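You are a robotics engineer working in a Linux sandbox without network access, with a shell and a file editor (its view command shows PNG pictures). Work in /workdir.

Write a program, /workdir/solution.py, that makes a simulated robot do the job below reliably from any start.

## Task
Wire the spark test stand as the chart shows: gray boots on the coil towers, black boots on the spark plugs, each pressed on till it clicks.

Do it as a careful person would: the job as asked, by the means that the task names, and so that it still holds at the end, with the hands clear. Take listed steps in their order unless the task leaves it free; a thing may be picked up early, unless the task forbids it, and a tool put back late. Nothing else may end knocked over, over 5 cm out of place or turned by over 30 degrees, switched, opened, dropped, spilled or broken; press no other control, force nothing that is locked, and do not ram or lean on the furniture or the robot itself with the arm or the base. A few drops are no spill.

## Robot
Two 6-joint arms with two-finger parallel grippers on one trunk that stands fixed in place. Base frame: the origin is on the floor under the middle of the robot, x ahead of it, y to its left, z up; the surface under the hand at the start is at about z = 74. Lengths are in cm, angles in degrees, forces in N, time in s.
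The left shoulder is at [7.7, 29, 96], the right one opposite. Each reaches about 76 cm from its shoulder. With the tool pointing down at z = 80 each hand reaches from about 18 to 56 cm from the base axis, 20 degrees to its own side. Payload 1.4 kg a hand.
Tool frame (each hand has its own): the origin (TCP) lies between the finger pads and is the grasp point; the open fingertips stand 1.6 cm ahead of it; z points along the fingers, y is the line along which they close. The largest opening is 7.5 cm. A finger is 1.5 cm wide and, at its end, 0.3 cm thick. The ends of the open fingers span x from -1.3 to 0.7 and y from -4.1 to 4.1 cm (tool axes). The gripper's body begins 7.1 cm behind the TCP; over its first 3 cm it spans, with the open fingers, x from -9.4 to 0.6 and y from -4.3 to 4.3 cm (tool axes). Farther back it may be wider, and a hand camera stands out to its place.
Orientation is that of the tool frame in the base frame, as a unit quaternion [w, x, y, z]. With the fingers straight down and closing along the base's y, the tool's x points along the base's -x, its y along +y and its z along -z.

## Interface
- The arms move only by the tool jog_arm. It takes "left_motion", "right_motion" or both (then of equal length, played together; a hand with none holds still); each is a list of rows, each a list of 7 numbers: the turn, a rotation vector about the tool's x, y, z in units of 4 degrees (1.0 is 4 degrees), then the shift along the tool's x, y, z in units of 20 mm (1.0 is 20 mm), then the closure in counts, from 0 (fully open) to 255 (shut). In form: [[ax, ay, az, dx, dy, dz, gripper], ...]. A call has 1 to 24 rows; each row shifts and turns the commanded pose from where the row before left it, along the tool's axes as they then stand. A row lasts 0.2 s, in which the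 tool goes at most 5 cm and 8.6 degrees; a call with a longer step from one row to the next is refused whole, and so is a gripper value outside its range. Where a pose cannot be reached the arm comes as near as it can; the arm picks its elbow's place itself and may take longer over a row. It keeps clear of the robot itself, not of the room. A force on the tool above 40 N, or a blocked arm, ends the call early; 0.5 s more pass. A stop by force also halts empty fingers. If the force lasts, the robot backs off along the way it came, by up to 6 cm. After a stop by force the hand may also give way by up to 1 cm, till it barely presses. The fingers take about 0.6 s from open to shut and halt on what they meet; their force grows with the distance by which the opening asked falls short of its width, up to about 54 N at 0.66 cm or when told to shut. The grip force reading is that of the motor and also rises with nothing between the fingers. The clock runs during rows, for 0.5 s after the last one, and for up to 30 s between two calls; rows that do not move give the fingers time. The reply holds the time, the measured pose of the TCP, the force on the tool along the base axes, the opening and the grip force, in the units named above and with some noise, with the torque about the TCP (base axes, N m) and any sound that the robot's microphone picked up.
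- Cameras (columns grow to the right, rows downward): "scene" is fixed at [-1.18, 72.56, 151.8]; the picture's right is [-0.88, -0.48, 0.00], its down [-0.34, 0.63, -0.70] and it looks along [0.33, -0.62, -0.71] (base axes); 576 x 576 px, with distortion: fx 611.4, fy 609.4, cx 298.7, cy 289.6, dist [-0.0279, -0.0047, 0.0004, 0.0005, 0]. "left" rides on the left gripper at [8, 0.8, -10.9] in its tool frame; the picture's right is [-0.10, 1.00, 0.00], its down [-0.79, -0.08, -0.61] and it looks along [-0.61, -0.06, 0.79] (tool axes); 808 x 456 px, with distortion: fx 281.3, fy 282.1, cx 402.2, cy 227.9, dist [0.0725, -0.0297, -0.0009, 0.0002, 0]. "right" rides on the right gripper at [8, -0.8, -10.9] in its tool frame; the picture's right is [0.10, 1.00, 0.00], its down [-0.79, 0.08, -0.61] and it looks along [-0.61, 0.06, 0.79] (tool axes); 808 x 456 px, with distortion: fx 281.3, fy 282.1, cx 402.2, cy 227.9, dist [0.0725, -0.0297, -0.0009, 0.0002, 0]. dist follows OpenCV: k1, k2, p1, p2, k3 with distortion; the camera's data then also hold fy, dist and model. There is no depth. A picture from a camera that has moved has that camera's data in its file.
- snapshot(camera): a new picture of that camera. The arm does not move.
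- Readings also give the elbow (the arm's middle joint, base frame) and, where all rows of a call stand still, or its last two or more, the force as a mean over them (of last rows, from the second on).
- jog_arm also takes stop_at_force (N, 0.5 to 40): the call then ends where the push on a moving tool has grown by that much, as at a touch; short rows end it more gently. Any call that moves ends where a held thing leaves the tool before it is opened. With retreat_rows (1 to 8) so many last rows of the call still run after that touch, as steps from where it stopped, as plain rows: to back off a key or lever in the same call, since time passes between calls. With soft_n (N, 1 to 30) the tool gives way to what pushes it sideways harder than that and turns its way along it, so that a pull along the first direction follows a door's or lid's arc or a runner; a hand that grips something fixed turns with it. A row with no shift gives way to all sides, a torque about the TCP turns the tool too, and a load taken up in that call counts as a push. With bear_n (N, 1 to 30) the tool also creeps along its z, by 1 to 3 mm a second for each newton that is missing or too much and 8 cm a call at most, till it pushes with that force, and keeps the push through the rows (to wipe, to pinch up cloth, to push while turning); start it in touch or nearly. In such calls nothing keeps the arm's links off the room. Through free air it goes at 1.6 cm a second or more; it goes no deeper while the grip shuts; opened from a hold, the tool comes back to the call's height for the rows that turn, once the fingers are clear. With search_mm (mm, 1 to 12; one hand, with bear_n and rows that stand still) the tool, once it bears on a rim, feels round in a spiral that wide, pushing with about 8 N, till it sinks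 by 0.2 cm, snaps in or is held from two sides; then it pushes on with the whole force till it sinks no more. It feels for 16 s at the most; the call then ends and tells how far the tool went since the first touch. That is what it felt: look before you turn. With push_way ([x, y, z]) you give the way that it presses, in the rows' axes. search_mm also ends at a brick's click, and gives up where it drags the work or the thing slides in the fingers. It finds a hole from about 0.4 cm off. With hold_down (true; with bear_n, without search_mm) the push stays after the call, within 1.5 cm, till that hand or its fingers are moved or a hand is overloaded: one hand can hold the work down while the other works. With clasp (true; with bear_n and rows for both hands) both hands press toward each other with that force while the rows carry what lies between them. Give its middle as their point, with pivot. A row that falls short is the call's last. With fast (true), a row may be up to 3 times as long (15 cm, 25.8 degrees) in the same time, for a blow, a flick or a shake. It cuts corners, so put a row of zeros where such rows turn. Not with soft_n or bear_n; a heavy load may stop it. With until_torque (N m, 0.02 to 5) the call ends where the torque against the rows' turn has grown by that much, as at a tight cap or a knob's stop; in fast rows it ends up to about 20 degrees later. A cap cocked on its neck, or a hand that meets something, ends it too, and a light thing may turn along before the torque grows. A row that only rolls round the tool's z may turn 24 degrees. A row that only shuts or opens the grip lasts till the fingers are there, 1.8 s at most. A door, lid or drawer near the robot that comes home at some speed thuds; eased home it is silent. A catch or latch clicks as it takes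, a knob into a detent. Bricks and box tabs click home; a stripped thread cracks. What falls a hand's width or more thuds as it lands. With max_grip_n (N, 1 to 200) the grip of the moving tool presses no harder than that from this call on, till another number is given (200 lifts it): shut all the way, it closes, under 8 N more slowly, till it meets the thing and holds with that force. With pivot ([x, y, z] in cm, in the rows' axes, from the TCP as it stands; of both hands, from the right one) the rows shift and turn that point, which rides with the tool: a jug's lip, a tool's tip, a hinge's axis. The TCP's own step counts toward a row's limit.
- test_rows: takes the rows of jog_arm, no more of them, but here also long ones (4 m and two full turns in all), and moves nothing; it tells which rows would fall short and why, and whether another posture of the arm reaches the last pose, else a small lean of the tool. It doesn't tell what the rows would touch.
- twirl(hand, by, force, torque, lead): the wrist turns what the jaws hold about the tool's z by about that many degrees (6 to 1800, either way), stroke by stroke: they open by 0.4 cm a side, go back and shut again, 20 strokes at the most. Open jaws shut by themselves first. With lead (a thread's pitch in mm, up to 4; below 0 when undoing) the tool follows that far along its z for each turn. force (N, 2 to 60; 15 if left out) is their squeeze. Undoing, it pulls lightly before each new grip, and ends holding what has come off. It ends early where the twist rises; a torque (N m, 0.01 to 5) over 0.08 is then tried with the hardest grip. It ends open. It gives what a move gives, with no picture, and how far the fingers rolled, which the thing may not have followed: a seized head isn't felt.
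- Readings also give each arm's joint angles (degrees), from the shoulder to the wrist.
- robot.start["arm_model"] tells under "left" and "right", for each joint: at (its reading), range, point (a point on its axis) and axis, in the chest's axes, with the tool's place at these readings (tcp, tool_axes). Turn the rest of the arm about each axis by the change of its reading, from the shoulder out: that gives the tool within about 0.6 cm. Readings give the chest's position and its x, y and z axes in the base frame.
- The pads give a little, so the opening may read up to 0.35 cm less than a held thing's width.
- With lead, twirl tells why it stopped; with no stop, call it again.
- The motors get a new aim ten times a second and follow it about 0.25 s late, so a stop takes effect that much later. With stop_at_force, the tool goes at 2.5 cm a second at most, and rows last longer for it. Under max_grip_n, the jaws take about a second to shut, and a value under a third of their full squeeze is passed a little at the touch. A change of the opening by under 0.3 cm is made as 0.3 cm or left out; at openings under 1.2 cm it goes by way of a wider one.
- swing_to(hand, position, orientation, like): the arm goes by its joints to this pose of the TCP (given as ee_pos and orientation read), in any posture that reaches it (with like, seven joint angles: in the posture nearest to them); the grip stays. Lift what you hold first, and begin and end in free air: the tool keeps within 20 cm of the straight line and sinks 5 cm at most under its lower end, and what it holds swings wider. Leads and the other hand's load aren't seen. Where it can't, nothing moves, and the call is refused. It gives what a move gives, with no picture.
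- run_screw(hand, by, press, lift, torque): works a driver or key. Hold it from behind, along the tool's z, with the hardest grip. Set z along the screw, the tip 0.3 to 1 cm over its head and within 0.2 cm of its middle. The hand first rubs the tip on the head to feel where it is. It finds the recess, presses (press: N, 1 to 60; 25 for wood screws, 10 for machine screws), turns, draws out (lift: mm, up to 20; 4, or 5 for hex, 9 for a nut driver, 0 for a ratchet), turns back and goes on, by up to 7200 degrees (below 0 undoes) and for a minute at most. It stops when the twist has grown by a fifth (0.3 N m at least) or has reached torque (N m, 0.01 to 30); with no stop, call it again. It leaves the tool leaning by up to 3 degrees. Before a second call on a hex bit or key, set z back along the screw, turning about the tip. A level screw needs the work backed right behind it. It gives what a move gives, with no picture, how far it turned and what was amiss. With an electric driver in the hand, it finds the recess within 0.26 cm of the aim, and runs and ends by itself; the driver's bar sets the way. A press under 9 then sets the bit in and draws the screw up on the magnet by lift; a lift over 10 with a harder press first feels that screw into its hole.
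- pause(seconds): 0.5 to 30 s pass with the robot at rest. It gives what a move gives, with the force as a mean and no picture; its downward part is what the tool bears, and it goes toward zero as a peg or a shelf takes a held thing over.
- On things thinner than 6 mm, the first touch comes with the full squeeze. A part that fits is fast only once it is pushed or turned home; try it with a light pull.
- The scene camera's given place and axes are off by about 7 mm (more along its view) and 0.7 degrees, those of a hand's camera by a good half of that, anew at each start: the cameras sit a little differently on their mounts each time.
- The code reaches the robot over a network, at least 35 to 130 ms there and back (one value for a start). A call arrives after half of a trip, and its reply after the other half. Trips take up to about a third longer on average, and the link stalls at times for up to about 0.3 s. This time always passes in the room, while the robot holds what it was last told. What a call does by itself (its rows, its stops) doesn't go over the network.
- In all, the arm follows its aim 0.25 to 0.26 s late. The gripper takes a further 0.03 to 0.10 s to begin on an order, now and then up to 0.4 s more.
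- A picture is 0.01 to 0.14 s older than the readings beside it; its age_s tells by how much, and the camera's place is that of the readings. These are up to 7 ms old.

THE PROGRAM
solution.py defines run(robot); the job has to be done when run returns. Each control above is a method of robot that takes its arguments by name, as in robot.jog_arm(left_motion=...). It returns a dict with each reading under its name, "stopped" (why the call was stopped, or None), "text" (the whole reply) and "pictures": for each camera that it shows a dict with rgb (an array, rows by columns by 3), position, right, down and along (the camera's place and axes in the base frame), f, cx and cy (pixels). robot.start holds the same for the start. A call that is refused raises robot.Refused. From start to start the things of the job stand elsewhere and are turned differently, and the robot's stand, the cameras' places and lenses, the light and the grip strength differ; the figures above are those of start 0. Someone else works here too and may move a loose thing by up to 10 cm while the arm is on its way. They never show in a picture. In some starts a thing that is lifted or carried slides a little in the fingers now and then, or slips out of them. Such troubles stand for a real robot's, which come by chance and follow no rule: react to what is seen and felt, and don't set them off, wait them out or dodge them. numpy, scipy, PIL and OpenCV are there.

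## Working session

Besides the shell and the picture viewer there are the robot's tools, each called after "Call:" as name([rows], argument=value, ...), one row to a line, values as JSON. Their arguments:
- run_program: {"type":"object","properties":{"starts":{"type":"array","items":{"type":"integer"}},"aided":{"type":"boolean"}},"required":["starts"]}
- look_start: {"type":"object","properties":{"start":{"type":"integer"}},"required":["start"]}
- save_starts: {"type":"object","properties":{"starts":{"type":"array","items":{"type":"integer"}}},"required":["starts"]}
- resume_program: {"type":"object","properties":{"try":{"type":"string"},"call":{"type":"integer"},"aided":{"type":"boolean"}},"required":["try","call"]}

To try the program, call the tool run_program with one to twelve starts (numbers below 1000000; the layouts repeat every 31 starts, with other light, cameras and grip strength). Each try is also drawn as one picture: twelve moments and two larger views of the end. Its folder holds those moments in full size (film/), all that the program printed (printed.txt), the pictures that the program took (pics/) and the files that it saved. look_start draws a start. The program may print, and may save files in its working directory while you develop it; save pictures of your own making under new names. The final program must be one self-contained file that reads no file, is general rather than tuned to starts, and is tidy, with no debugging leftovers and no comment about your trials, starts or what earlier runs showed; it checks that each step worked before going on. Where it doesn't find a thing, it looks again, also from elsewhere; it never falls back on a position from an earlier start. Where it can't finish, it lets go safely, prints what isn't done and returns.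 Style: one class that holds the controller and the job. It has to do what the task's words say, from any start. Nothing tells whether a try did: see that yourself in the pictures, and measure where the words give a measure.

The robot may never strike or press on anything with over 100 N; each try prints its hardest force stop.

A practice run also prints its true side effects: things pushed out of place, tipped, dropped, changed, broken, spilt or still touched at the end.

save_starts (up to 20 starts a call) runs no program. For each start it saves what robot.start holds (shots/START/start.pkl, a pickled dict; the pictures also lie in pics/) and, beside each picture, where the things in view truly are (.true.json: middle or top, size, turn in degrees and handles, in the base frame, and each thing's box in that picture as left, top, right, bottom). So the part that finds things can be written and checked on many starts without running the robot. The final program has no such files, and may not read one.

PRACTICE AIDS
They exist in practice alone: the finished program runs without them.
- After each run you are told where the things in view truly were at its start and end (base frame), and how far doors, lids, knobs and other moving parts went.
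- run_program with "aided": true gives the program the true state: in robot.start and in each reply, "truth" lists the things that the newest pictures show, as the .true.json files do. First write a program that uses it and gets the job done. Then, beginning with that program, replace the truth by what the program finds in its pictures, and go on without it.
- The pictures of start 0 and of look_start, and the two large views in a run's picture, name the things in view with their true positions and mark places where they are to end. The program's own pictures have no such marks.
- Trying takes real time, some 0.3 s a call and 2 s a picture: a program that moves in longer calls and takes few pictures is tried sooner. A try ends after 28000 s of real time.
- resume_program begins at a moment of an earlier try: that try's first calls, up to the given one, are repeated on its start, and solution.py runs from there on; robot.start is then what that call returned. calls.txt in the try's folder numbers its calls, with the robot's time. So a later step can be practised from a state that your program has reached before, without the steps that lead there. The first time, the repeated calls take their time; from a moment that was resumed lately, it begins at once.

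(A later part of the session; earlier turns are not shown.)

```bash
cd /workdir; cat src/j_job.py
```

```text
# --------------------------------------------------------------------- job

WIRING = {"A": "3", "B": "2", "C": "1", "D": "6", "E": "4", "F": "7", "G": "8", "H": "5"}

# Each lead with the posts that its boots go to in turn. The towers are filled from the middle out. The hand can't
# get to a tower under a black boot, so some black boots wait on another plug, unclicked. Where the stand is too near
# to take a black boot from before the towers, the gray one first hangs on an outer tower.
MOVES = "D:D3 E:E4 F:F5 G:G6 H:H G:8 F:7 D:6 H:5 C:C3 B:B2 A:A C:1 A:3"
NEAR_MOVES = "D:B5D3 E:G4E F:G5F G:G6 H:H G:8 F:7 D:6 C:B5C B:B2 A:A C:1 A:3 H:5"
HUNG = {"gray": 1.7, "black": 1.9}
PARKED = np.radians([-58, 5, 92, 80, 90, 0])
ABOVE_ALL = 14.5
HANGING = 24.0  # held this high by one boot, a lead hangs clear of the table
AWKWARD = 2.5  # a plan that costs more isn't tried
SIDE_VIEWS = ((-4, 25, -90), (16, 25, -90), (14, 39, -90), (-4, 39, -90))  # x, y and heading, on the left
WIDER_VIEWS = ((-8, 6, 0), (-10, 22, -60), (-8, 48, -70), (10, 50, -70), (26, 34, -70))
TRIM_LIMIT = np.radians([0.8, 0.8, 0.8, 2, 2, 2])


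class SparkStandWirer:
    """Wires the stand lead by lead. All poses are in the stand's frame; a step that fails raises RuntimeError."""

    def __init__(self, robot):
        self.robot, self.reply = robot, robot.start
        self.model, self.fixed = stand_model(), stand_balls()
        self.errors, self.covariance, self.sightings = ERROR_MEAN.copy(), np.diag(ERROR_SPREAD ** 2), []
        self.aim = {hand: self.reading(hand) for hand in HANDS}
        self.nominal = {hand: inverse(self.aim[hand]) @ view_of(robot.start["pictures"][hand]).pose for hand in HANDS}
        self.mount = dict(self.nominal)
        self.offset = {hand: np.zeros(6) for hand in HANDS}  # true joint angles less read ones, as last seen
        self.trim = {hand: np.zeros(6) for hand in HANDS}  # commanded joint angles less those reached
        self.counts = dict.fromkeys(HANDS, 0)
        self.hand = "left"
        self.held = None  # the boot in the fingers, in the tool's frame
        self.places, self.depths = {}, {}  # the post that each (lead, kind) is on; how deep on each post
        self.loose, self.cables = [], np.zeros((0, 4))  # boots and bits of cable on the table, as last seen
        self.lying, self.spurned = [], []  # the leads that were left on the table; where picks have failed
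        self.trail = []  # the way that the held boot has come
        self.clicked = False

    # ---- arm control

    def reading(self, hand):
        axes = Rotation.from_quat(np.roll(self.reply[hand + "_orientation"], -1)).as_matrix()
        return frame(axes, self.reply[hand + "_ee_pos"])

    def gap(self):
        return self.reply[self.hand + "_finger_gap"]

    def joints(self):
        return joints_for(self.hand, self.reading(self.hand))[0]

    def joints_at(self, pose):
        return joints_for(self.hand, stand_pose(self.errors) @ pose, self.offset[self.hand])[0]

    def pose_at(self, joints):
        return inverse(stand_pose(self.errors)) @ chain(self.hand, joints + self.offset[self.hand])[0]

    def tool(self):
        return self.pose_at(self.joints())

    def jog(self, rows, **options):
        """Play rows of turns and shifts; returns whether they ran through."""
        hand = self.hand
        for first in range(0, len(rows), 24):
            motion = [[*map(float, row), self.counts[hand]] for row in rows[first:first + 24]]
            self.reply = self.robot.jog_arm(**{hand + "_motion": motion}, **options)
            self.clicked |= "snap" in self.reply["text"]
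            if self.reply["stopped"] or "out of reach" in self.reply["text"]:
                self.aim[hand], self.trim[hand] = self.reading(hand), np.zeros(6)
                return False
        return True

    def drive(self, stops, stride=1.5, still=1):
        """Command the arm through these joint angles."""
        hand, rows = self.hand, []
        for joints in joint_path(hand, [joints_for(hand, self.aim[hand])[0], *stops], stride):
            pose = chain(hand, np.clip(joints, *LIMITS.T))[0]
            rows.append(step_of(inverse(self.aim[hand]) @ pose) / np.repeat([np.radians(4), 2], 3))
            self.aim[hand] = pose
        return self.jog(rows + [np.zeros(6)] * still)

    def reach(self, goal, tolerance=0.15, tries=3):
        """Bring the tool to a pose nearby, making up for the joints' sag and friction."""
        target, trim = self.joints_at(goal), self.trim
        for _ in range(tries):
            if not self.drive([target + trim[self.hand]]):
                return False
            miss = step_of(inverse(goal) @ self.tool())
            if np.linalg.norm(miss[3:]) < tolerance and np.linalg.norm(miss[:3]) < 0.03:
                break
            trim[self.hand] = np.clip(trim[self.hand] + 0.8 * (target - self.joints()), -TRIM_LIMIT, TRIM_LIMIT)
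        return np.linalg.norm(miss[3:]) < 0.6

    def raised(self, pose, height):
        """Joint angles for a pose lifted by so much, and drawn toward the shoulder if the reach needs it."""
        hand, based = self.hand, stand_pose(self.errors) @ frame(origin=height * Z) @ pose
        inward = unit((BASE * [1, HANDS[hand], 1] - based[:3, 3]) * [1, 1, 0])
        pulls = np.r_[0:25, -1:-12:-1] * (height > 0)
        joints, room = joints_for(hand, frame(origin=np.outer(pulls, inward)) @ based, self.offset[hand])
        return np.clip(joints[(np.minimum(room, 0.12) - 0.002 * abs(pulls)).argmax()], *(LIMITS + [0.05, -0.05]).T)

    def travel(self, goal, floor=ABOVE_ALL):
        """Go to a pose by the lowest clear way that keeps the tool above a floor."""
        hand = self.hand
        self.offset[hand] = joint_errors(self.errors, hand).copy()
        ends, balls, routes = (self.tool(), goal), self.obstacles(), []
        for rise in (0, 3, 6, 10, 15):
            stops = [self.raised(end, max(floor - end[2, 3], 0) + rise) for end in ends]
            poses = np.array([self.pose_at(joints) for joints in joint_path(hand, stops, 2.5)])
            low = np.maximum(floor - 1 - poses[:, 2, 3], 0)
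            routes.append(((self.strain(hand, poses, self.gap(), balls, 1.5) + low).max() + 0.03 * rise, stops))
        self.follow([*min(routes, key=lambda route: route[0])[1], self.joints_at(goal)])

    def follow(self, stops):
        """Go through these joint angles in free air."""
        self.trail += [self.joints(), *stops]
        if not self.drive([joints + self.trim[self.hand] for joints in stops], 2.5 if self.held else 4.5):
            raise RuntimeError("the arm was stopped on its way")

    def use(self, hand):
        """Work with this hand; the other one is parked first."""
        if hand != self.hand:
            self.park()
            self.hand = hand

    def park(self):
        self.travel(self.pose_at(PARKED))

    def open_to(self, gap):
        counts = round(255 * (1 - gap / 7.5))
        if counts != self.counts[self.hand]:
            self.counts[self.hand] = counts
            self.jog([np.zeros(6)])

    # ---- seeing

    def picture(self):
        return view_of(self.robot.snapshot(camera=self.hand)["pictures"][self.hand])

    def look(self, view=None, gap=None, place=True):
        """A picture from the hand, placed on the stand; this also refines what is known of the arm's errors."""
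        hand, view, mount = self.hand, view or self.picture(), self.mount[self.hand]
        joints = joints_for(hand, view.pose @ inverse(self.nominal[hand]))[0]
        view.pose = mount
        view.hidden = grown(hand_mask(view, gap or self.gap()), 1)
        in_hand = covered(view, [boot_hull(self.held)] if self.held else [])
        view.pose = expected = self.pose_at(joints) @ mount
        if not place:
            return view
        boots = covered(view, [boot_hull(boot) for boot in self.mounted()])
        jacobian = camera_pose(self.errors, hand, joints, mount)[1]
        information = register(view, self.model, grown(view.hidden | view.red | in_hand | boots, 3), expected,
                               jacobian @ self.covariance @ jacobian.T + UNMODELLED)
        if information is not None:
            self.sightings = [seen for seen in self.sightings[-70:]
                              if seen.hand != hand or np.abs(seen.joints - joints).max() > 0.08]
            self.sightings.append(SimpleNamespace(
                hand=hand, joints=joints, mount=mount, pose=view.pose,
                weight=information @ np.linalg.inv(4 * np.eye(6) + UNMODELLED @ information)))
            self.errors, self.covariance = calibrate(self.errors, self.sightings)
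            self.offset[hand] = joints_for(hand, stand_pose(self.errors) @ view.pose @ inverse(mount))[0] - joints
        return view

    def find_the_stand(self):
        """Find the stand roughly, from the hand that sees it best."""
        for attempt in range(4):
            found = []
            for self.hand in HANDS:
                if attempt:
                    self.drive([np.radians([30 - 12 * attempt, 12, 85, 95 - 12 * attempt, 90, 20 * attempt - 30])], 4.5)
                view = self.picture() if attempt else view_of(self.robot.start["pictures"][self.hand])
                pose, view.pose = view.pose, self.nominal[self.hand]
                blocked, view.pose = grown(hand_mask(view, self.gap()), 6) | view.red, pose
                found.append((*find_stand(view, self.model, blocked), self.hand))
            found.sort(key=lambda result: -result[1])
            stand, match, _ = found[0]
            if match > 0.65:
                self.errors[12:] = *stand[:3, 3], turn_of(stand[:3, :3])[2]
                self.covariance[12:, 12:] = np.diag([1, 1, 0.01, 0.003])
                return [hand for *_, hand in found]
        raise RuntimeError("the stand wasn't found")

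    def calibrate_hands(self):
        """Find each camera on its hand and each hand on the stand."""
        hands = self.find_the_stand()
        for self.hand in hands:
            first, gap = self.picture(), self.gap()
            self.travel(self.viewpoint([2, 21 * HANDS[self.hand], 0], -20 * HANDS[self.hand], 30), 22)
            self.open_to(OPENING["gray"])
            shots = [(first, gap), (self.picture(), self.gap())]
            self.mount[self.hand] = find_mount([(copy(view), gap) for view, gap in shots], self.nominal[self.hand])[0]
            for view, gap in shots:
                self.look(view, gap)
            self.park()

    def viewpoint(self, target, heading, distance):
        """A tool pose from which the hand's camera has a target well in view, looking about along a heading."""
        swing, pitch, lean, extra = np.array(list(itertools.product(
            range(-60, 61, 15), range(-10, 41, 10), (0, 15, -15), (-4, 0, 4)))).T
        axes = attitude(heading + swing, pitch, lean)
        eye = self.mount[self.hand][:3, 3] + (distance + extra)[:, None] * unit([-0.33, 0, 1])
        poses = frame(axes, target - (axes @ eye[:, :, None])[..., 0])
        dislike = (swing / 60) ** 2 + ((pitch - 5) / 50) ** 2 + (lean / 40) ** 2 + (extra / 10) ** 2
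        return poses[(self.strain(self.hand, poses, 3.5, self.obstacles(), 2.5) * 3 + dislike).argmin()]

    def survey(self, spots):
        """Look at each (place, heading, distance) and note the loose boots; returns the views."""
        views, boots = [], []
        for place, heading, distance in spots:
            self.travel(self.viewpoint(place, heading, distance))
            view = self.look(place=abs(place[1]) < 35)
            view.hidden |= grown(covered(view, [boot_hull(boot) for boot in self.mounted()]), 4)
            views.append(view)
            boots += loose_boots(view, distance + 14)
        self.loose = distinct([triangulated(boot, views) for boot in distinct(boots)])
        self.cables = np.zeros((0, 4))
        return views

    def mounted(self, but=None):
        return [boot_on(post, depth) for post, depth in self.depths.items() if post != but]

    # ---- planning

    def obstacles(self, but=None):
        """Balls for the stand and the boots on it, less one post and its boot."""
        balls = self.fixed
        if but:
            balls = balls[(np.linalg.norm(balls[:, 1:3] - tip_of(but)[1:], axis=1) > 0.01)]
        return np.vstack([balls] + [boot_balls(boot) for boot in self.mounted(but)])

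    def strain(self, hand, poses, gap, balls, margin=0.6):
        """How near each tool pose comes to the arm's limits or to a collision: 0 is well clear, 2 or more touches."""
        shape, poses = poses.shape[:-2], poses.reshape(-1, 4, 4)
        based = stand_pose(self.errors) @ poses
        joints, room = joints_for(hand, based, joint_errors(self.errors, hand))
        misread = inverse(based[room.argmax()]) @ chain(hand, joints[room.argmax()])[0]
        corners = hand_corners(based, hand, gap)
        platform = np.minimum(platform_clearance(corners), platform_clearance(hand_corners(based @ misread, hand, gap)))
        return 2 * (shortfall(room, 0.14) + shortfall(platform - 0.1, margin) + shortfall(
            ball_clearance(poses, gap, balls), margin) + shortfall(corners[..., 2].min(1) - TABLE, margin / 2)).reshape(shape)

    def post_strain(self, hand, post, grips):
        """For each lean and grip: the strain of putting a boot on a post, or taking it off."""
        kind, balls = kind_of(post), self.obstacles(post)
        width = 2 * PROFILE[kind][-1, 1] - 0.1
        on, off = (boot_on(post, d).pose @ ROLLS[:, None] @ grips for d in (SEATED[kind] + 0.2, -1.0))
        return np.maximum.reduce([self.strain(hand, on, OPENING[kind], balls), self.strain(hand, on, width, balls),
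                                  self.strain(hand, off, width, balls)]) + 0.8 * LEANS[:, None] ** 2

    def table_strain(self, hand, boot, grips):
        """For each lean and grip: the strain of taking a loose boot."""
        rolled, gap = levelled(boot) @ ROLLS[:, None], OPENING[boot.kind]
        poses, balls = rolled @ grips, self.obstacles()
        others = [boot_balls(other) for other in self.loose
                  if np.linalg.norm(along(other, 1.5) - along(boot, 1.5)) > 1.3]
        clutter = ball_clearance(poses.reshape(-1, 4, 4), gap, np.vstack([self.cables] + others))
        return (self.strain(hand, poses, gap, balls) + self.strain(hand, lifted(poses, rolled, 4), gap, balls[:0]) / 2
                + np.minimum(0.3 * shortfall(clutter, 0.4), 1.5).reshape(poses.shape[:2]) + 1.5 * LEANS[:, None] ** 2)

    def plan(self, boot, source, post, hands=HANDS):
        """The hand, lean and grip that suit taking a boot and, if one is given, putting it on a post."""
        (grips, dislike), plans = grip_choices(boot.kind, either_way=not (source or post)), []
        for hand in hands:
            cost = self.post_strain(hand, source, grips) if source else self.table_strain(hand, boot, grips)
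            cost += dislike + 0.15 * (hand != self.hand) + (self.post_strain(hand, post, grips).min(axis=0) if post else 0)
            lean, grip = np.unravel_index(cost.argmin(), cost.shape)
            plans.append(SimpleNamespace(cost=cost.min(), hand=hand, roll=ROLLS[lean], grip=grips[grip]))
        return min(plans, key=lambda plan: plan.cost)

    # ---- finding boots

    def find_lead(self, post):
        """The loose lead that is best taken next to a tower: on top of the others, and most in the way."""
        def dislike(lead):
            gray = lead.boots["gray"]
            return (min(self.plan(gray, None, post).cost, self.plan(gray, None, None).cost + AWKWARD) / 2
                    + 3 * sum(max(beneath(lead, other), 0) for other in leads) + 3 * max(0.85 - gray.merit, 0)
                    + 0.06 * apart(lead.points, tip_of(post)[None] - 7 * X).min() + 0.4 * (len(lead.boots) < 2)
                    + sum(np.linalg.norm(along(gray, 2.0) - spot) < 2 for spot in self.spurned))

        near = side_of(post)
        for side, spots in ((near, SIDE_VIEWS), (near, WIDER_VIEWS), (-near, SIDE_VIEWS)):
            self.use("left" if side > 0 else "right")
            views = self.survey([([x, y * side, 0], heading * side, 28) for x, y, heading in spots])
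            leads = traced_leads(views, self.loose)
            choices = [lead for lead in leads if "gray" in lead.boots and lead.boots["gray"].merit > 0.55]
            if choices:
                best = min(choices, key=dislike)
                self.lying = [lead for lead in leads if lead is not best]
                return best
        raise RuntimeError("no loose gray boot was found")

    def find_black(self, lead):
        """The loose black boot whose cable runs toward that of a lead's gray boot."""
        tower = self.places[lead, "gray"]
        tip, side = tip_of(tower), side_of(tower)
        self.use("left" if side > 0 else "right")
        junction, bend = np.array([-5.5, tip[1] + 7 * side, 1]), np.array([-15, tip[1] + 2.5 * side, 1])
        foreign = [other.boots["black"] for other in self.lying if "black" in other.boots]

        def misfit(boot):
            known = any(np.linalg.norm(along(boot, 0.0) - along(other, 0.0)) < 1.5 for other in foreign)
            return (np.linalg.norm(along(boot, -10.0) - bend) + 0.5 * np.linalg.norm(along(boot, 0.0) - junction)
                    + 9 * known + 10 * max(0.8 - boot.merit, 0))

        for looks in (((0, 0), (3, -60)), ((-7, -40), (7, 20)), ((-3, -90), (-9, 20))):
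            self.survey([(junction + [1.5, shift * side, 0], heading * side, 23) for shift, heading in looks])
            boots = [boot for boot in self.loose if boot.kind == "black" and misfit(boot) < 14]
            if boots:
                return min(boots, key=misfit)
        raise RuntimeError("the black boot wasn't found")

    def see_on(self, post):
        """The boot that hangs or sits on a post, as it shows from here."""
        boot = fit_boot(self.look(), boot_on(post, self.depths[post], (4, 5, 0.35, 0.3, 0.2)))
        mouth = along(boot, length_of(boot.kind)) - tip_of(post)
        if boot.merit < 0.15 or np.linalg.norm(mouth[1:]) > 0.7:
            self.forget(post)
            raise RuntimeError(f"the boot has come off {post}")
        self.depths[post] = mouth[0]
        return boot

    def forget(self, post):
        self.places = {boot: place for boot, place in self.places.items() if place != post}
        del self.depths[post]

    # ---- handling boots

    def approach(self, boot, source, post):
        """Open the hand above a boot, on the table or on a source post, so that it can go on to another post."""
        plan = self.plan(boot, source, post)
        if plan.cost > 3 * AWKWARD:
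            raise RuntimeError("the hand can't get at the boot")
        self.use(plan.hand)
        self.open_to(OPENING[boot.kind])
        rolled = levelled(boot) @ plan.roll
        self.travel(lifted(rolled @ plan.grip, rolled, 5))
        return plan

    def grip(self, boot):
        before = carried(inverse(self.tool()), boot)
        self.open_to(0)
        if not 0.8 < self.gap() < 2.3:
            raise RuntimeError("the fingers missed the boot")
        self.held, self.trail = gripped(before), [self.joints()]

    def pick_up(self, boot, post):
        """Take a boot from the table, finding it anew on the way down."""
        self.spurned.append(along(boot, 2.0))
        plan = self.approach(boot, None, post)
        propped = along(boot, 2.0)[2] > PROFILE[boot.kind][-1, 1] + 0.45
        for height in (2.2, 0, None):
            view = self.look()
            boot = fit_boot(view, loosened(boot, 3, 0.2) if propped else on_table(view, boot, 0.3))
            if boot.merit < 0.5 or height and not shade_fits(view, boot, 0.1):
                raise RuntimeError("the boot isn't where it was seen")
            if height:
                self.cables = cable_balls(view, boot)
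                plan = self.plan(boot, None, post, [self.hand])
            if height is not None:
                rolled = levelled(boot) @ plan.roll
                goal = lifted(rolled @ plan.grip, rolled, height)
                goal[2, 3] += max(0.15 - hand_corners(goal[None], self.hand, self.gap())[..., 2].min(), 0)
                self.reach(goal)
        self.grip(boot)
        self.follow([self.joints_at(lifted(self.tool(), rolled, 4))])

    def pull_off(self, source, post):
        """Take the boot off a post."""
        plan = self.approach(boot_on(source, self.depths[source]), source, post)
        self.reach(levelled(self.see_on(source)) @ plan.roll @ plan.grip)
        self.grip(self.see_on(source))
        if self.slide(source, boot_on(source, 0).pose @ plan.roll, -0.7, 38) > 0:
            self.held = None
            raise RuntimeError("the boot wouldn't come off")
        self.forget(source)
        self.trail = [self.joints()]

    def check_held(self):
        """Look, and see how the boot lies in the fingers now."""
        view = self.look()
        view.pose = self.mount[self.hand]
        seen = self.gap() > 0.7 and fit_held(view, self.held, self.gap())
        if not seen:
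            raise RuntimeError("the boot has slipped")
        self.held = seen

    def grip_now(self):
        return inverse(levelled(self.held) @ frame(about(0, np.pi)))

    def mouth(self, post):
        """Where the held boot's mouth is from a post's tip."""
        return apply(self.tool(), along(self.held, length_of(self.held.kind))) - tip_of(post)

    def slide(self, post, rolled, depth, most):
        """Push or pull the held boot along a post to a depth, with a force that grows while it sticks."""
        hand, force, at = self.hand, 1.0, self.mouth(post)[0]
        way = np.sign(depth - at)
        self.clicked = False
        while way * (depth - at) > 0 and force < (most if at > 0.45 or way < 0 else 9) and not (self.clicked and way > 0):
            goal = frame(origin=(at + 0.35 * way) * X) @ rolled @ self.grip_now()
            target = self.joints_at(goal)
            point = apply(stand_pose(self.errors), tip_of(post))
            push = yielding(hand, target, point, way * force * stand_pose(self.errors)[:3, 0])
            if not self.drive([target + self.trim[hand] + push]):
                break
            gained = way * (self.mouth(post)[0] - at)
            at += way * gained
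            force = max(force + (max(1.6, 0.2 * force) if gained < 0.2 else min(4 * (0.4 - gained), 0.8)), 0)
            level = frame(origin=(way * gained - 0.35 * way) * X) @ goal
            self.trim[hand] = np.clip(self.trim[hand] + 0.4 * (self.joints_at(level) - self.joints()),
                                      -TRIM_LIMIT, TRIM_LIMIT)
        self.drive([self.joints()])
        return self.mouth(post)[0]

    def way_in(self, post):
        """Tool poses that bring a hanging lead down before a tower, slewed so that it passes the robot's platform."""
        side, room, y = side_of(post), self.errors[12] - PLATFORM[1, 0], tip_of(post)[1]
        slew, y = np.arccos(min((room - 6.5) / 16.5, 1)), y + side * np.interp(room, [15, 18], [12, 4])
        return [boot_pose([-6, *place], -side * angle) @ self.grip_now() for angle, *place in (
            (max(slew, 1.0), 26 * side, HANGING), (slew, y, HANGING), (slew, y, 9))]

    def lay_down(self, side, turn_over=0):
        """Lay the held lead on a free spot; it is rolled over on the way down if it bends to that side (1: left)."""
        spots = np.array(list(itertools.product(range(-9, 16, 2), side * np.arange(20, 37, 4), -side * np.radians([90, 70, 110, 45]))))
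        poses = boot_pose(np.c_[spots[:, :2], np.full(len(spots), 2.5 if turn_over else 1.6)], spots[:, 2])
        outline = np.array([(x, y * side, 0, 1) for x in range(-16, 4, 2) for y in (-1, 2, 5)])
        taken = np.vstack([self.fixed[:, :3]] + [lead.points for lead in self.lying])
        outlines = (outline @ np.swapaxes(poses, 1, 2))[..., :3]
        crowding = [shortfall(apart(points, taken).min(axis=1), 3).mean() + shortfall(points[:, 0].min() + 14, 4)
                    for points in outlines]
        low = poses @ frame(about(0, -1.05 * turn_over)) @ self.grip_now()
        drift = poses[:, :3, 1] * (-9 * turn_over or 2 * side)
        high = frame(origin=drift + (HANGING - 3) * Z) @ low
        strain = sum(self.strain(self.hand, ends, 3.2, self.obstacles(), 1.0) for ends in (low, high))
        best = (strain + 4 * np.array(crowding) + 0.01 * np.hypot(spots[:, 0] + 3, abs(spots[:, 1]) - 26)).argmin()
        self.travel(high[best], HANGING - 2)
        self.follow([self.joints_at(pose) for pose in (frame(origin=-7 * Z) @ high[best], low[best])])
        self.release()

    def release(self):
        """Open the fingers and draw the hand back."""
        self.held = None
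        self.open_to(3.2)
        self.reach(self.tool() @ frame(origin=-2.5 * Z), 1)
        self.reach(frame(origin=3 * Z) @ self.tool(), 1)

    def put(self, post, home):
        """Carry the held boot to a post and press it on: till it clicks, or only so far that it hangs there."""
        kind = self.held.kind
        roll = ROLLS[self.post_strain(self.hand, post, self.grip_now()[None]).argmin()]
        rolled = boot_on(post, 0).pose @ roll
        on_tip = rolled @ self.grip_now()
        if kind == "black":
            self.travel(lifted(frame(origin=-1.3 * X) @ on_tip, rolled, 3))
        else:
            self.travel(frame(origin=-2.2 * X) @ on_tip, 0)
        self.check_held()
        for shift in (0, 0.2, -0.2, 0.4, -0.4):
            shifted = frame(origin=shift * Z) @ rolled
            for _ in range(3):
                if not self.reach(frame(origin=-0.6 * X) @ shifted @ self.grip_now(), 0.08, 4):
                    raise RuntimeError("the hand didn't get to the post")
                self.check_held()
                if np.linalg.norm(self.mouth(post)[1:] - [0, shift]) < 0.17:
                    break
            reached = self.slide(post, shifted, 3.2 if home else HUNG[kind], 38 if home else 17)
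            if self.clicked or (not home and reached > 0.8):
                self.depths[post] = SEATED[kind] if self.clicked else reached
                break
            self.slide(post, shifted, -0.5, 25)
        else:
            raise RuntimeError("the boot wouldn't go on")
        self.held = None
        self.open_to(OPENING[kind])
        self.reach(lifted(self.tool(), rolled, 5), 1)

    # ---- the job

    def fetch(self, post):
        """Bring a loose lead before a tower. One that lies awkwardly or upside down is first laid down anew."""
        side = side_of(post)
        for last in (False, False, True):
            lead = self.find_lead(post)
            gray, turn_over = lead.boots["gray"], 0 if wing_of(lead) == side else -side
            ready = last or not turn_over and self.plan(gray, None, post).cost < AWKWARD
            self.pick_up(gray, post if ready else None)
            if ready:
                first, *rest = self.way_in(post)
                self.travel(first, HANGING)
                return self.follow([self.joints_at(pose) for pose in rest])
            self.lay_down(side, turn_over)

    def move(self, lead, post):
        """Bring one of a lead's boots to a post."""
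        kind, source = kind_of(post), self.places.get((lead, kind_of(post)))
        if source:
            self.pull_off(source, post)
        elif kind == "black":
            self.pick_up(self.find_black(lead), post)
        elif (lead, "black") in self.places:
            raise RuntimeError("the gray boot has come off")
        else:
            self.fetch(post)
        try:
            self.put(post, post in (lead, WIRING[lead]))
        except RuntimeError:
            if source and self.gap() > 0.7:
                self.put(source, False)
                self.places[lead, kind] = source
            raise
        self.places[lead, kind] = post
        self.see_on(post)

    def take_off(self, lead):
        """Lay a lead that is on the stand by one boot only back on the table."""
        posts = [post for (name, _), post in self.places.items() if name == lead]
        if len(posts) == 1:
            self.pull_off(posts[0], None)
            self.follow([self.joints_at(pose) for pose in self.way_in(posts[0])[::-1]])
            self.lay_down(side_of(lead))

    def let_go(self):
        """Put what the hand holds back where it came from, and lift the hand clear."""
        if self.held and self.gap() > 0.7:
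            self.drive([joints + self.trim[self.hand] for joints in self.trail[::-1]], 2.5)
        self.release()

    def attempt(self, tries, step, *arguments):
        """Try a step so many times at most; returns whether it worked."""
        for _ in range(tries):
            try:
                step(*arguments)
                return True
            except (RuntimeError, self.robot.Refused) as trouble:
                self.note(f"{step.__name__} {' to '.join(arguments)}: {trouble}")
                self.let_go()
        return False

    def wire(self, lead, posts):
        """Take a lead's boots to these posts in turn. A fresh lead that gives trouble is begun again."""
        fresh = (lead, "gray") not in self.places
        for again in range(3):
            if again and fresh:
                self.attempt(2, self.take_off, lead)
            if all(self.attempt(3 if post in TOWERS else 2, self.move, lead, post) for post in posts):
                return True
        return False

    def note(self, text):
        print(text)

    def run(self):
        self.calibrate_hands()
        self.todo = (NEAR_MOVES if self.errors[12] < 33.5 else MOVES).split()
        for move in self.todo:
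            if not self.wire(move[0], move[2:]):
                break
        self.park()


def run(robot):
    SparkStandWirer(robot).run()
```

```bash
cd /workdir; cat dev/wrap.py; cat dev/mock.py
```

```text
# ================= development wrapper
import pickle, time, os, traceback
np.set_printoptions(precision=2, suppress=True, linewidth=220, legacy='1.25')
DEG = np.repeat([57.3, 1], 3)
def W(*a):
    with open('log.txt', 'a') as f: print(*a, file=f)
class Counting:
    def __init__(s, r): s.r = r; s.n = 0; s.start = r.start; s.Refused = r.Refused; s.pic = None
    def jog_arm(s, **k):
        s.n += 1; r = s.r.jog_arm(**k)
        x = [l for l in r['text'].split('\n') if not l.startswith(('t:', 'left_', 'right_', 'chest')) and 'joints allow' not in l]
        if x or r['stopped']: W('      !! call', s.n, r['stopped'], x)
        return r
    def snapshot(s, **k):
        s.n += 1; r = s.r.snapshot(**k); s.pic = r['pictures'][k['camera']]; s.truth = r.get('truth'); return r
def bdesc(b):
    a = b.pose[:3, 0]
    return f"{b.kind[0]}{along(b, length_of(b.kind) / 2)} yaw{np.degrees(np.arctan2(a[1], a[0])):.0f} up{np.degrees(np.arcsin(a[2])):.0f} m{getattr(b, 'merit', 0):.2f}"
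def pdesc(T):
    R = T[:3, :3] @ DOWN; e = Rotation.from_matrix(R).as_euler('ZXY', degrees=True)
    return f"{T[:3, 3]} y{e[0]:.0f} l{e[1]:.0f} p{-e[2]:.0f}"
FITS = []
_fit = fit_boot
def fit_boot(view, boot):
    f = _fit(view, boot); FITS.append((view.pose, boot, f)); return f
class Dev(SparkStandWirer):
    shot = 0; pending = None; quiet = False
    def flush(s):
        if s.pending:
            d = s.pending; d['fits'] = FITS[-3:] if len(FITS) <= 3 else []; d['loose'] = s.loose if len(FITS) > 3 else []
            pickle.dump(d, open(f"v{d['n']:03d}.pkl", 'wb'))
        FITS.clear(); s.pending = None
    def look(s, view=None, gap=None):
        s.flush(); before = s.tool(); t = time.time()
        v = super().look(view, gap); s.shot += 1
        p = dict(s.robot.pic); p['rgb'] = cv2.imencode('.jpg', p['rgb'], [1, 97])[1]
        s.pending = dict(n=s.shot, pic=p, pose=v.pose.copy(), hand=s.hand, mount=s.mount[s.hand], gap=s.gap(), depths=dict(s.depths), held=s.held, expected=before @ s.mount[s.hand], truth=getattr(s.robot, "truth", None), errors=s.errors.copy(), share=v.share)
        W(f"    look {s.shot} c{s.robot.n} {s.hand[0]} share {v.share:.2f} at {pdesc(s.tool())} corr {(s.tool() - before)[:3, 3]} {np.degrees(turn_of(s.tool()[:3, :3] @ before[:3, :3].T))} gap {s.gap()} cpu {time.time() - t:.1f}")
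        return v
    def drive(s, stops, *a, **k):
        ok = super().drive(stops, *a, **k); s.drives = getattr(s, 'drives', 0) + 1
        if s.quiet is not False:
            h = s.hand; R = s.tool()[:3, :3] @ s.held.pose[:3, 0]
            W(f"      c{s.robot.n} mouth {s.mouth(s.quiet)} ax {np.degrees(R[1:])} F {s.reply[h + '_force']} lag {(s.aim[h] - s.reading(h))[:3, 3]} gap {s.gap()}")
        elif getattr(s, 'goal', None) is not None: s.trail.append(str((s.tool() - s.goal)[:3, 3]))
        return ok
    def reach(s, goal, *a, **k):
        s.goal, s.trail = goal, []; r = super().reach(goal, *a, **k); s.goal = None
        W(f"    reach c{s.robot.n} {pdesc(goal)} {' '.join(s.trail)} F {s.reply[s.hand + '_force']}"); return r
    def travel(s, goal, *a, **k):
        super().travel(goal, *a, **k); W(f"    travel c{s.robot.n} t{s.reply['t']:.0f} {s.hand[0]} {pdesc(goal)} err {(s.tool() - goal)[:3, 3]} q {np.degrees(s.joints()).round()}")
    def slide(s, post, rolled, depth, most):
        W('    slide', post, round(depth, 2)); s.quiet = post
        try: return super().slide(post, rolled, depth, most)
        finally: s.quiet = False
    def plan(s, boot, *a, **k):
        t = time.time(); p = super().plan(boot, *a, **k)
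        W(f"    plan {bdesc(boot)} -> {p.hand} cost {p.cost:.2f} grip {pdesc(p.roll @ p.grip)} cpu {time.time() - t:.1f}"); return p
    def survey(s, *a):
        super().survey(*a); W('    loose', '; '.join(map(bdesc, s.loose)))
    def open_to(s, gap):
        if gap == 0 and FITS: W('    boot', bdesc(FITS[-1][2]), s.versus(FITS[-1][2]))
        super().open_to(gap)
        if gap == 0: W('    squeeze gap', s.gap(), s.reply[s.hand + '_gripper_force'])
    def see_on(s, post):
        try: return super().see_on(post)
        finally: W('    seen', post, bdesc(FITS[-1][2]), 'mouth', along(FITS[-1][2], length_of(kind_of(post))) - tip_of(post))
    def note(s, text): W('    # NOTE', text); print(text)
    def versus(s, b):
        T = s.robot.truth
        if not T: return ''
        T = [t for t in (T['things'] if isinstance(T, dict) else T) if t['name'] == b.kind + ' boot']
        if not T: return ''
        b = carried(stand_pose(s.errors), b); c = along(b, length_of(b.kind) / 2); t = min(T, key=lambda t: np.linalg.norm(c - t['centre']))
        return f"| est-true {c - t['centre']} up {np.degrees(np.arcsin(b.pose[2, 0])):.1f} tilt {t.get('tilt')}"
    def check_held(s):
        super().check_held(); g = s.grip_now(); s.pending['held'] = s.held
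        W(f"    held slip {s.held.slip:.1f} grip {pdesc(g)} mouth {apply(s.tool(), along(s.held, length_of(s.held.kind)))} {s.versus(carried(s.tool(), s.held))}")
    def work(s, lead, post):
        s.flush(); s.op = getattr(s, 'op', -1) + 1
        pickle.dump({k: v for k, v in s.__dict__.items() if k not in ('robot', 'reply')} | dict(calls=s.robot.n), open(f'ck{s.op:02d}.pkl', 'wb'))
        W(f"== op {s.op} {lead}->{post} c{s.robot.n} t{s.reply['t']:.0f} real {time.time() - s.t0:.0f}")
        if s.op >= STOP: raise KeyboardInterrupt
        super().work(lead, post)
def run(robot):
    r = Counting(robot)
    try:
        if RESUME:
            d = Dev.__new__(Dev); d.__dict__.update(pickle.load(open(RESUME, 'rb'))); d.robot, d.reply, r.n = r, robot.start, d.calls
            if 'left_ee_pos' not in d.reply: d.reply = robot.pause(seconds=0.5); r.n += 1
            d.t0 = time.time(); d.op -= 1
            for lead, post in d.todo[d.op + 1:]: d.work(lead, post)
            d.finish() if hasattr(d, 'finish') else d.park()
        else:
            d = Dev(r); d.t0 = time.time(); d.run()
    except KeyboardInterrupt: pass
    except Exception:
        W(traceback.format_exc()); print(traceback.format_exc().split('\n')[-2])
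    d.flush(); W('== end', d.reply['t'], time.time() - d.t0); print('op', getattr(d, 'op', None), 't', d.reply['t'], 'real', round(time.time() - d.t0), {k: round(float(v), 1) for k, v in d.depths.items()})
# offline smoke test: ideal arm, canned pictures
import pickle,sys,os,time
os.makedirs('/tmp/mock',exist_ok=True); os.chdir('/tmp/mock'); open('log.txt','w')
exec(open('/workdir/solution.py').read())
class R:
    class Refused(Exception): pass
    def __init__(s):
        s.start=pickle.load(open('/workdir/shots/0/start.pkl','rb')); s.r=dict(s.start)
    def jog_arm(s,**k):
        for h in HANDS:
            if h+'_motion' in k:
                T=frame(Rotation.from_quat(np.roll(s.r[h+'_orientation'],-1)).as_matrix(),s.r[h+'_ee_pos'])
                for row in k[h+'_motion']:
                    assert np.linalg.norm(row[:3])*4<8.6 and np.linalg.norm(row[3:6])*2<5,row
                    T=T@nudge(np.array(row[:6])*np.repeat([np.radians(4),2],3))
                s.r=dict(s.r); s.r[h+'_orientation']=np.roll(Rotation.from_matrix(T[:3,:3]).as_quat(),1); s.r[h+'_ee_pos']=T[:3,3]; s.r[h+'_finger_gap']=max(7.5*(1-row[6]/255),1.8); s.r['stopped']=None; s.r['text']='t:'
        return s.r
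    def snapshot(s,camera): return s.start
run(R())
```

```bash
cd /workdir; cat src/a_head.py src/b_vision.py src/c_arm.py
```

```text
import itertools
from copy import copy
from types import SimpleNamespace

import cv2
import numpy as np
from scipy.spatial.transform import Rotation

cv2.setNumThreads(1)
X, Y, Z = np.eye(3)
TABLE = 74.0


# ---------------------------------------------------------------- geometry

def unit(v):
    v = np.asarray(v, float)
    return v / np.maximum(np.linalg.norm(v, axis=-1, keepdims=True), 1e-12)


def turn(vector):
    """Rotation matrix of a rotation vector in radians."""
    return cv2.Rodrigues(np.asarray(vector, float))[0]


def turn_of(matrix):
    return Rotation.from_matrix(matrix).as_rotvec()


def frame(rotation=np.eye(3), origin=(0, 0, 0)):
    pose = np.tile(np.eye(4), np.broadcast_shapes(np.shape(rotation)[:-2], np.shape(origin)[:-1]) + (1, 1))
    pose[..., :3, :3], pose[..., :3, 3] = rotation, origin
    return pose


def inverse(pose):
    return frame(pose[:3, :3].T, -pose[:3, :3].T @ pose[:3, 3])


def apply(pose, points):
    return np.asarray(points, float) @ pose[:3, :3].T + pose[:3, 3]


def nudge(step):
    """Small motion: rotation vector, then shift."""
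    return frame(turn(step[:3]), step[3:6])


def step_of(pose):
    return np.r_[turn_of(pose[:3, :3]), pose[:3, 3]]


def across(axis):
    """Two unit vectors square to an axis; the first one is level."""
    first = unit(np.cross(Z if abs(axis[2]) < 0.99 else X, axis))
    return first, np.cross(axis, first)


# ------------------------------------------------------------------ vision

TABLE_SHADE = 0.65


def view_of(picture):
    """A picture with its lens, the camera's pose and maps of lightness and of the leads' red."""
    left, _, right = np.linalg.svd(np.array([picture[k] for k in ("right", "down", "along")], float).T)
    red, green, blue = np.moveaxis(cv2.GaussianBlur(np.asarray(picture["rgb"], np.float32), (0, 0), 0.6), 2, 0)
    excess = np.minimum((red - 2 * green + blue) / (red + 25), (red - blue) / (red + 25))
    redness = np.clip(excess / 0.5, 0, 1)
    return SimpleNamespace(
        focal=np.array([picture["f"], picture.get("fy", picture["f"])], float),
        centre=np.array([picture["cx"], picture["cy"]], float),
        dist=np.asarray(picture.get("dist", np.zeros(5)), float),
        pose=frame(left @ right, picture["position"]),
        light=(red + green + blue) / 3, tint=np.maximum(red - (green + blue) / 2, 0), redness=redness,
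        red=redness > 0.5, hidden=np.zeros(red.shape, bool))


def to_pixels(view, local):
    """Pixels of points given in the camera's own frame; far outside if they are behind it."""
    depth = local[..., 2:]
    flat = local[..., :2] / np.maximum(depth, 1e-3)
    x, y = flat[..., 0], flat[..., 1]
    rr = np.minimum(x * x + y * y, 2.9)
    k1, k2, p1, p2, k3 = view.dist
    gain = 1 + rr * (k1 + rr * (k2 + rr * k3))
    bent = np.stack([x * gain + 2 * p1 * x * y + p2 * (rr + 2 * x * x),
                     y * gain + 2 * p2 * x * y + p1 * (rr + 2 * y * y)], axis=-1)
    return np.where(depth > 0.3, np.clip(bent, -9, 9) * view.focal + view.centre, -9999.0)


def project(view, points):
    return to_pixels(view, (np.asarray(points, float) - view.pose[:3, 3]) @ view.pose[:3, :3])


def rays_of(view, pixels):
    """Unit rays through pixels, in the frame that the view's pose refers to."""
    pixels = np.asarray(pixels, float)
    local = np.concatenate([(pixels - view.centre) / view.focal, np.ones(pixels.shape[:-1] + (1,))], axis=-1)
    for _ in range(8):
        local[..., :2] += (pixels - to_pixels(view, local)) / view.focal
    return unit(local) @ view.pose[:3, :3].T


def at_height(view, pixels, height):
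    rays, eye = rays_of(view, pixels), view.pose[:3, 3]
    return eye + rays * ((height - eye[2]) / np.minimum(rays[..., 2:], -1e-3))


def sample(image, pixels):
    spots = np.asarray(pixels, np.float32).reshape(-1, 2)
    padded = np.zeros((-(-max(len(spots), 1) // 1024) * 1024, 2), np.float32)
    padded[:len(spots)] = spots
    values = cv2.remap(image, padded.reshape(-1, 1024, 2), None, cv2.INTER_LINEAR, borderMode=cv2.BORDER_REPLICATE)
    return values.reshape((-1,) + image.shape[2:])[:len(spots)].reshape(pixels.shape[:-1] + image.shape[2:])


def flagged(mask, pixels):
    """Whether pixels lie on a mask or outside the picture."""
    column, row = np.moveaxis(np.rint(pixels).astype(int), -1, 0)
    rows, columns = mask.shape
    outside = (column < 2) | (row < 2) | (column >= columns - 2) | (row >= rows - 2)
    return outside | mask[np.clip(row, 0, rows - 1), np.clip(column, 0, columns - 1)]


def grown(mask, pixels):
    kernel = cv2.getStructuringElement(cv2.MORPH_ELLIPSE, (2 * pixels + 1,) * 2)
    return cv2.dilate(mask.astype(np.uint8), kernel) > 0


def covered(view, solids):
    """Mask of convex solids, each given by its corners, that lie before the camera."""
    mask = np.zeros(view.light.shape, np.uint8)
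    for solid in solids:
        pixels = project(view, np.reshape(solid, (-1, 3)))
        pixels = pixels[pixels[:, 0] > -9000]
        if len(pixels) > 2:
            cv2.fillConvexPoly(mask, cv2.convexHull(np.rint(pixels).astype(np.int32)), 1)
    return mask > 0


# A model is a set of boxes and cones, each with a shade from 0 (black) to 1 (white).

def add_box(model, x, y, z, shade, edges=True):
    model.boxes.append((np.array([x[0], y[0], z[0]]), np.array([x[1], y[1], z[1]]), shade, edges))


def add_turned(model, origin, axis, profile, shade, edges=True):
    for (s0, r0), (s1, r1) in zip(profile, profile[1:]):
        if s1 > s0:
            model.cones.append((np.asarray(origin) + s0 * axis, axis, s1 - s0, r0, r1, shade, edges))


def cast(model, eye, rays):
    """Distance to, and shade of, what each ray meets first; the table's shade where it meets nothing."""
    rays = rays.astype(np.float32)
    low, high, box_shades, _ = map(np.array, zip(*model.boxes))
    slope = 1 / np.where(np.abs(rays) < 1e-9, 1e-9, rays)
    near, far = np.full((2, len(rays), len(low)), [[[0.0]], [[1e3]]], np.float32)
    for k in range(3):
        ends = [np.outer(slope[:, k], (side[:, k] - eye[k]).astype(np.float32)) for side in (low, high)]
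        near, far = np.maximum(near, np.minimum(*ends)), np.minimum(far, np.maximum(*ends))

    base, axis, length, r0, r1, cone_shades, _ = map(np.array, zip(*model.cones))
    middle = base + axis * length[:, None] / 2 - eye
    bound = np.maximum(r0, r1) ** 2 + length ** 2 / 4
    ray, k = np.nonzero((middle ** 2).sum(1) - (rays @ middle.T) ** 2 < bound)
    offset, way = eye - base[k], rays[ray].astype(float)
    s, ds = (offset * axis[k]).sum(1), (way * axis[k]).sum(1) + 1e-12
    taper = ((r1 - r0) / length)[k]
    radius = r0[k] + taper * s
    a = 1 - ds ** 2 * (1 + taper ** 2)
    b = (offset * way).sum(1) - s * ds - radius * taper * ds
    c = (offset ** 2).sum(1) - s ** 2 - radius ** 2
    enter, leave = np.sort([-s / ds, (length[k] - s) / ds], axis=0)
    wall = (-b - np.sqrt(np.maximum(b * b - a * c, 0))) / a
    hit = np.where((b * b > a * c) & (wall > enter) & (wall < leave), wall, 2e3)
    hit = np.where(a * enter ** 2 + 2 * b * enter + c < 0, enter, hit)
    cones = np.full((len(rays), len(base)), 2e3, np.float32)
    cones[ray, k] = np.where(hit > 0, hit, 2e3)

    reach = np.hstack([np.full((len(rays), 1), 1e3, np.float32), np.where(near < far, near, 2e3), cones])
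    first = reach.argmin(axis=1)
    return reach[np.arange(len(rays)), first], np.r_[TABLE_SHADE, box_shades, cone_shades][first]


def turned_edges(eye, base, axis, length, r0, r1, along=3, around=10):
    """For each cone: points and tangents on its two outlines, then on its two rims."""
    offset = eye - base
    s = (offset * axis).sum(1)
    flat = offset - s[:, None] * axis
    toward = unit(flat)
    aside = np.cross(axis, toward)
    cosine = np.clip((r0 + (r1 - r0) / length * s) / (np.linalg.norm(flat, axis=1) + 1e-9), -1, 1)[:, None]
    share = ((np.arange(along) + 0.5) / along)[None, :, None]
    angle = ((np.arange(around) + 0.5) * 2 * np.pi / around)[None, :, None]
    tip = base + axis * length[:, None]
    points, tangents = [], []
    for sign in (1, -1):
        radial = cosine * toward + sign * np.sqrt(1 - cosine ** 2) * aside
        start, end = base + r0[:, None] * radial, tip + r1[:, None] * radial
        points.append(start[:, None] + share * (end - start)[:, None])
        tangents.append(np.repeat(unit(end - start)[:, None], along, axis=1))
    for middle, radius in ((base, r0), (tip, r1)):
        radial = np.cos(angle) * toward[:, None] + np.sin(angle) * aside[:, None]
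        points.append(middle[:, None] + radius[:, None, None] * radial)
        tangents.append(np.cross(axis[:, None], radial))
    return np.concatenate(points, axis=1), np.concatenate(tangents, axis=1)


def edges_of(model, eye):
    """Points and tangents along all edges and outlines as seen from the eye, hidden or not."""
    outline = turned_edges(eye, *map(np.array, zip(*(cone[:5] for cone in model.cones if cone[6]))))
    points, tangents = [outline[0].reshape(-1, 3)], [outline[1].reshape(-1, 3)]
    for (low, high, _, drawn), k in itertools.product(model.boxes, range(3)):
        if drawn and high[k] - low[k] > 1.5:
            count, i, j = int(1.5 * (high[k] - low[k] - 0.77)), (k + 1) % 3, (k + 2) % 3
            for u, v in itertools.product((low[i], high[i]), (low[j], high[j])):
                line = np.zeros((count, 3))
                line[:, k], line[:, i], line[:, j] = np.linspace(low[k] + 0.6, high[k] - 0.6, count), u, v
                points.append(line)
                tangents.append(np.tile(np.eye(3)[k], (count, 1)))
    return np.vstack(points), np.vstack(tangents)


def normals_in(view, points, tangents):
    """Pixels of edge points and the edges' unit normals in the picture."""
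    pixels = project(view, points)
    way = unit(project(view, points + 0.02 * tangents) - pixels)
    return pixels, np.stack([-way[:, 1], way[:, 0]], axis=1)


def clear_edges(view, model, blocked):
    """The model's edges that show with contrast: their points, tangents and signs."""
    eye = view.pose[:3, 3]
    points, tangents = edges_of(model, eye)
    pixels, normals = normals_in(view, points, tangents)
    index = np.flatnonzero(~flagged(blocked, pixels))
    distance = np.linalg.norm(points[index] - eye, axis=1)
    index = index[cast(model, eye, unit(points[index] - eye))[0] > distance - 0.25]
    beside = pixels[index, None] + np.array([-2.2, -0.5, 0.5, 2.2])[:, None] * normals[index, None]
    shade = cast(model, eye, rays_of(view, beside).reshape(-1, 3))[1].reshape(-1, 4)
    inner, outer = shade[:, 2] - shade[:, 1], shade[:, 3] - shade[:, 0]
    keep = (np.abs(inner) > 0.21) & (outer * np.sign(inner) > 0.21)
    return points[index[keep]], tangents[index[keep]], np.sign(inner[keep])


def edge_peaks(image, pixels, normals, signs, span, blocked, least=0.03):
    """Offsets and strengths (0 to 1) of edges along each normal; a sign of 0 takes either contrast."""
    offsets = np.arange(-span - 1, span + 1.01, 0.5)
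    spots = pixels[:, None] + offsets[:, None] * normals[:, None]
    sideways = np.stack([normals[:, 1], -normals[:, 0]], axis=1)[:, None]
    level = sum(sample(image, spots + k * sideways) for k in (-1, 0, 1)) / 3
    rise = level[:, 4:] - level[:, :-4]
    slope = np.where(signs[:, None] == 0, np.abs(rise), rise * signs[:, None])
    contrast = np.where(flagged(blocked, spots[:, 2:-2]), 0, slope / (level[:, 4:] + level[:, :-4] + 20))[:, 1:-1]
    before, here, after = slope[:, :-2], slope[:, 1:-1], slope[:, 2:]
    peak = (here >= before) & (here > after) & (contrast > least)
    shift = 0.25 * (before - after) / np.minimum(before - 2 * here + after, -1e-6)
    strength = np.where(peak, np.tanh(contrast / (4 * least)), 0)
    best = np.argsort(-strength, axis=1)[:, :8]
    return (np.take_along_axis(offsets[3:-3] + np.clip(shift, -0.5, 0.5), best, axis=1),
            np.take_along_axis(strength, best, axis=1))


def settle(jacobian, places, strength, widths, prior, pull, step):
    """Parameter step that brings edges onto peaks, by softly matching them at shrinking widths.

    prior is the information matrix and pull the step that it favours. Returns the step, the
    information that the edges give, and each edge's weight.
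    """
    for width in widths:
        miss = places - (jacobian @ step)[:, None]
        belief = strength * np.exp(-0.5 * (miss / width) ** 2)
        total = belief.sum(axis=1)
        weight = total / (total + 0.15)
        aim = (belief * places).sum(axis=1) / np.maximum(total, 1e-9)
        scaled = jacobian.T * (weight / (width + 0.4) ** 2)
        step = np.linalg.solve(scaled @ jacobian + prior, scaled @ aim + prior @ pull)
    return step, scaled @ jacobian, weight


def motion_jacobian(view, pose, points, normals):
    """How far edge points move along their normals as they are nudged with a pose, in its own axes."""
    local, pixels = apply(inverse(pose), points), project(view, points)
    return np.stack([((project(view, apply(pose @ nudge(1e-4 * e), local)) - pixels) * normals).sum(1) / 1e-4
                     for e in np.eye(6)], axis=1)


def track(view, model, blocked, span, expected, covariance):
    """Refine the view's pose on the model's edges, given the pose that is expected and how surely.

    Returns the share of edges found, their number and the information that they give.
    """
    prior = np.linalg.inv(covariance)
    result = 0.0, 0, np.zeros((6, 6))
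    for reach in (span, 4):
        points, tangents, signs = clear_edges(view, model, blocked)
        if len(points) < 25:
            break
        pixels, normals = normals_in(view, points, tangents)
        jacobian = -motion_jacobian(view, view.pose, points, normals)
        places, strength = edge_peaks(view.light, pixels, normals, signs, reach, blocked)
        start, widths = np.zeros(6), (1.2, 1.2, 0.9, 0.7, 0.7, 0.6, 0.6)
        if reach > 4:
            grid = np.arange(-0.7 * reach, 0.71 * reach, 1.4) / view.focal[0]
            steps = np.array([(a, b, 0, 0, 0, 0) for a in grid for b in grid])
            miss = places[None].astype(np.float32) - (steps @ jacobian.T)[:, :, None].astype(np.float32)
            start = steps[(strength * (np.abs(miss) < 2)).max(axis=2).sum(axis=1).argmax()]
            widths = (3, 3, 2.2, 2.2, 1.6, 1.6, 1.2, 1.2, 0.9, 0.9)
        pull = step_of(inverse(view.pose) @ expected)
        step, information, weight = settle(jacobian, places, strength, widths, prior, pull, start)
        view.pose = view.pose @ nudge(step)
        result = float((weight > 0.5).mean()), int((weight > 0.5).sum()), information
    return result


# --------------------------------------------------------------- kinematics

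HANDS = {"left": 1, "right": -1}
DOWN = np.diag([-1.0, 1.0, -1.0])
BASE = np.array([6.0, 30.0, 96.0])
WRIST = np.array([-4.42, 0.0, -16.62])
SHOULDER, UPPER_ARM, FOREARM, LINK, CROOK = 2.0, 26.4, 25.22, 7.4, np.radians(13.76)
STIFFNESS = 100 * np.array([400, 600, 600, 24, 15, 10.0])  # N cm per rad
LIMITS = np.radians([[-148, 173], [-88, 118], [2, 175], [-88, 88], [2, 178], [-118, 118]])


def about(axis, angles):
    """Rotation matrices about a coordinate axis (0, 1 or 2), for any array of angles."""
    angles = np.asarray(angles, float)
    i, j = (axis + 1) % 3, (axis + 2) % 3
    matrices = np.zeros(angles.shape + (3, 3))
    matrices[..., axis, axis] = 1
    matrices[..., i, i] = matrices[..., j, j] = np.cos(angles)
    matrices[..., j, i], matrices[..., i, j] = np.sin(angles), -np.sin(angles)
    return matrices


def attitude(yaw=0.0, pitch=0.0, roll=0.0):
    """Tool axes: fingers down, tipped ahead by pitch, leant about the heading by roll (degrees)."""
    return about(2, np.radians(yaw)) @ about(0, np.radians(roll)) @ about(1, -np.radians(pitch)) @ DOWN


def mirrored(hand, poses):
    """The right arm is the mirror image of the left one."""
    flip = np.array([1, HANDS[hand], 1, 1])
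    return poses * flip * flip[:, None]


def joints_for(hand, poses, errors=0.0):
    """Joint readings for tool poses, and how far (rad) they stay from a limit; negative out of reach."""
    poses = mirrored(hand, poses)
    wrist = poses[..., :3, 3] + poses[..., :3, :3] @ WRIST - BASE
    azimuth = np.arctan2(wrist[..., 1], wrist[..., 0])
    local = about(2, -azimuth) @ poses[..., :3, :3] @ DOWN
    dip = np.arctan2(local[..., 0, 2], local[..., 2, 2])
    out = np.hypot(wrist[..., 0], wrist[..., 1]) - SHOULDER + LINK * np.sin(dip)
    up = wrist[..., 2] + LINK * np.cos(dip)
    cosine = (out ** 2 + up ** 2 - UPPER_ARM ** 2 - FOREARM ** 2) / (2 * UPPER_ARM * FOREARM)
    bend = np.arccos(np.clip(cosine, -1, 1))
    lift = np.arctan2(out, up) - np.arctan2(FOREARM * np.sin(bend), UPPER_ARM + FOREARM * np.cos(bend))
    joints = np.stack([-azimuth, lift, bend + CROOK, np.pi + dip - lift - bend - CROOK,
                       np.arccos(np.clip(local[..., 1, 2], -1, 1)),
                       np.arctan2(local[..., 1, 0], local[..., 1, 1])], axis=-1) - errors
    room = np.minimum(joints - LIMITS[:, 0], LIMITS[:, 1] - joints).min(axis=-1)
    return joints, np.minimum(room, 3 * (0.97 - cosine))


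def chain(hand, joints):
    """Tool pose for joint angles, with each joint's axis and a point on it."""
    heading = about(2, -joints[0])
    slopes = np.cumsum(joints[1:4]) - [0, CROOK, 0]
    links = np.array([UPPER_ARM, FOREARM, LINK])[:, None] * np.stack([np.sin(slopes), 0 * slopes, np.cos(slopes)], 1)
    knees = BASE + np.cumsum(np.vstack([SHOULDER * X, links]), axis=0) @ heading.T
    dipped = heading @ about(1, slopes[2] - np.pi)
    leant = dipped @ about(0, joints[4] - np.pi / 2)
    axes = leant @ about(2, joints[5]) @ DOWN
    flip = np.array([1, HANDS[hand], 1])
    spins = np.array([-Z, heading[:, 1], heading[:, 1], heading[:, 1], dipped[:, 0], leant[:, 2]])
    return (mirrored(hand, frame(axes, knees[3] - axes @ WRIST)), spins * flip * HANDS[hand],
            np.vstack([BASE, knees, knees[3]]) * flip)


def yielding(hand, joints, point, force):
    """How far the soft joints must be commanded beyond their angles to exert a force at a point."""
    _, spins, origins = chain(hand, joints)
    return np.cross(spins, point - origins) @ force / STIFFNESS


def joint_path(hand, stops, stride):
    """Joint angles from stop to stop, in steps that shift the tool by a stride at most."""
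    path = []
    for start, end in zip(stops, stops[1:]):
        poses = [chain(hand, joints)[0] for joints in np.linspace(start, end, 9)]
        turns, shifts = 8 * np.linalg.norm([step_of(inverse(a) @ b).reshape(2, 3) for a, b in zip(poses, poses[1:])],
                                           axis=2).max(axis=0)
        path += list(np.linspace(start, end, int(max(shifts / stride, turns / 0.12, abs(end - start).max() / 0.11)) + 2)[1:])
    return path
```

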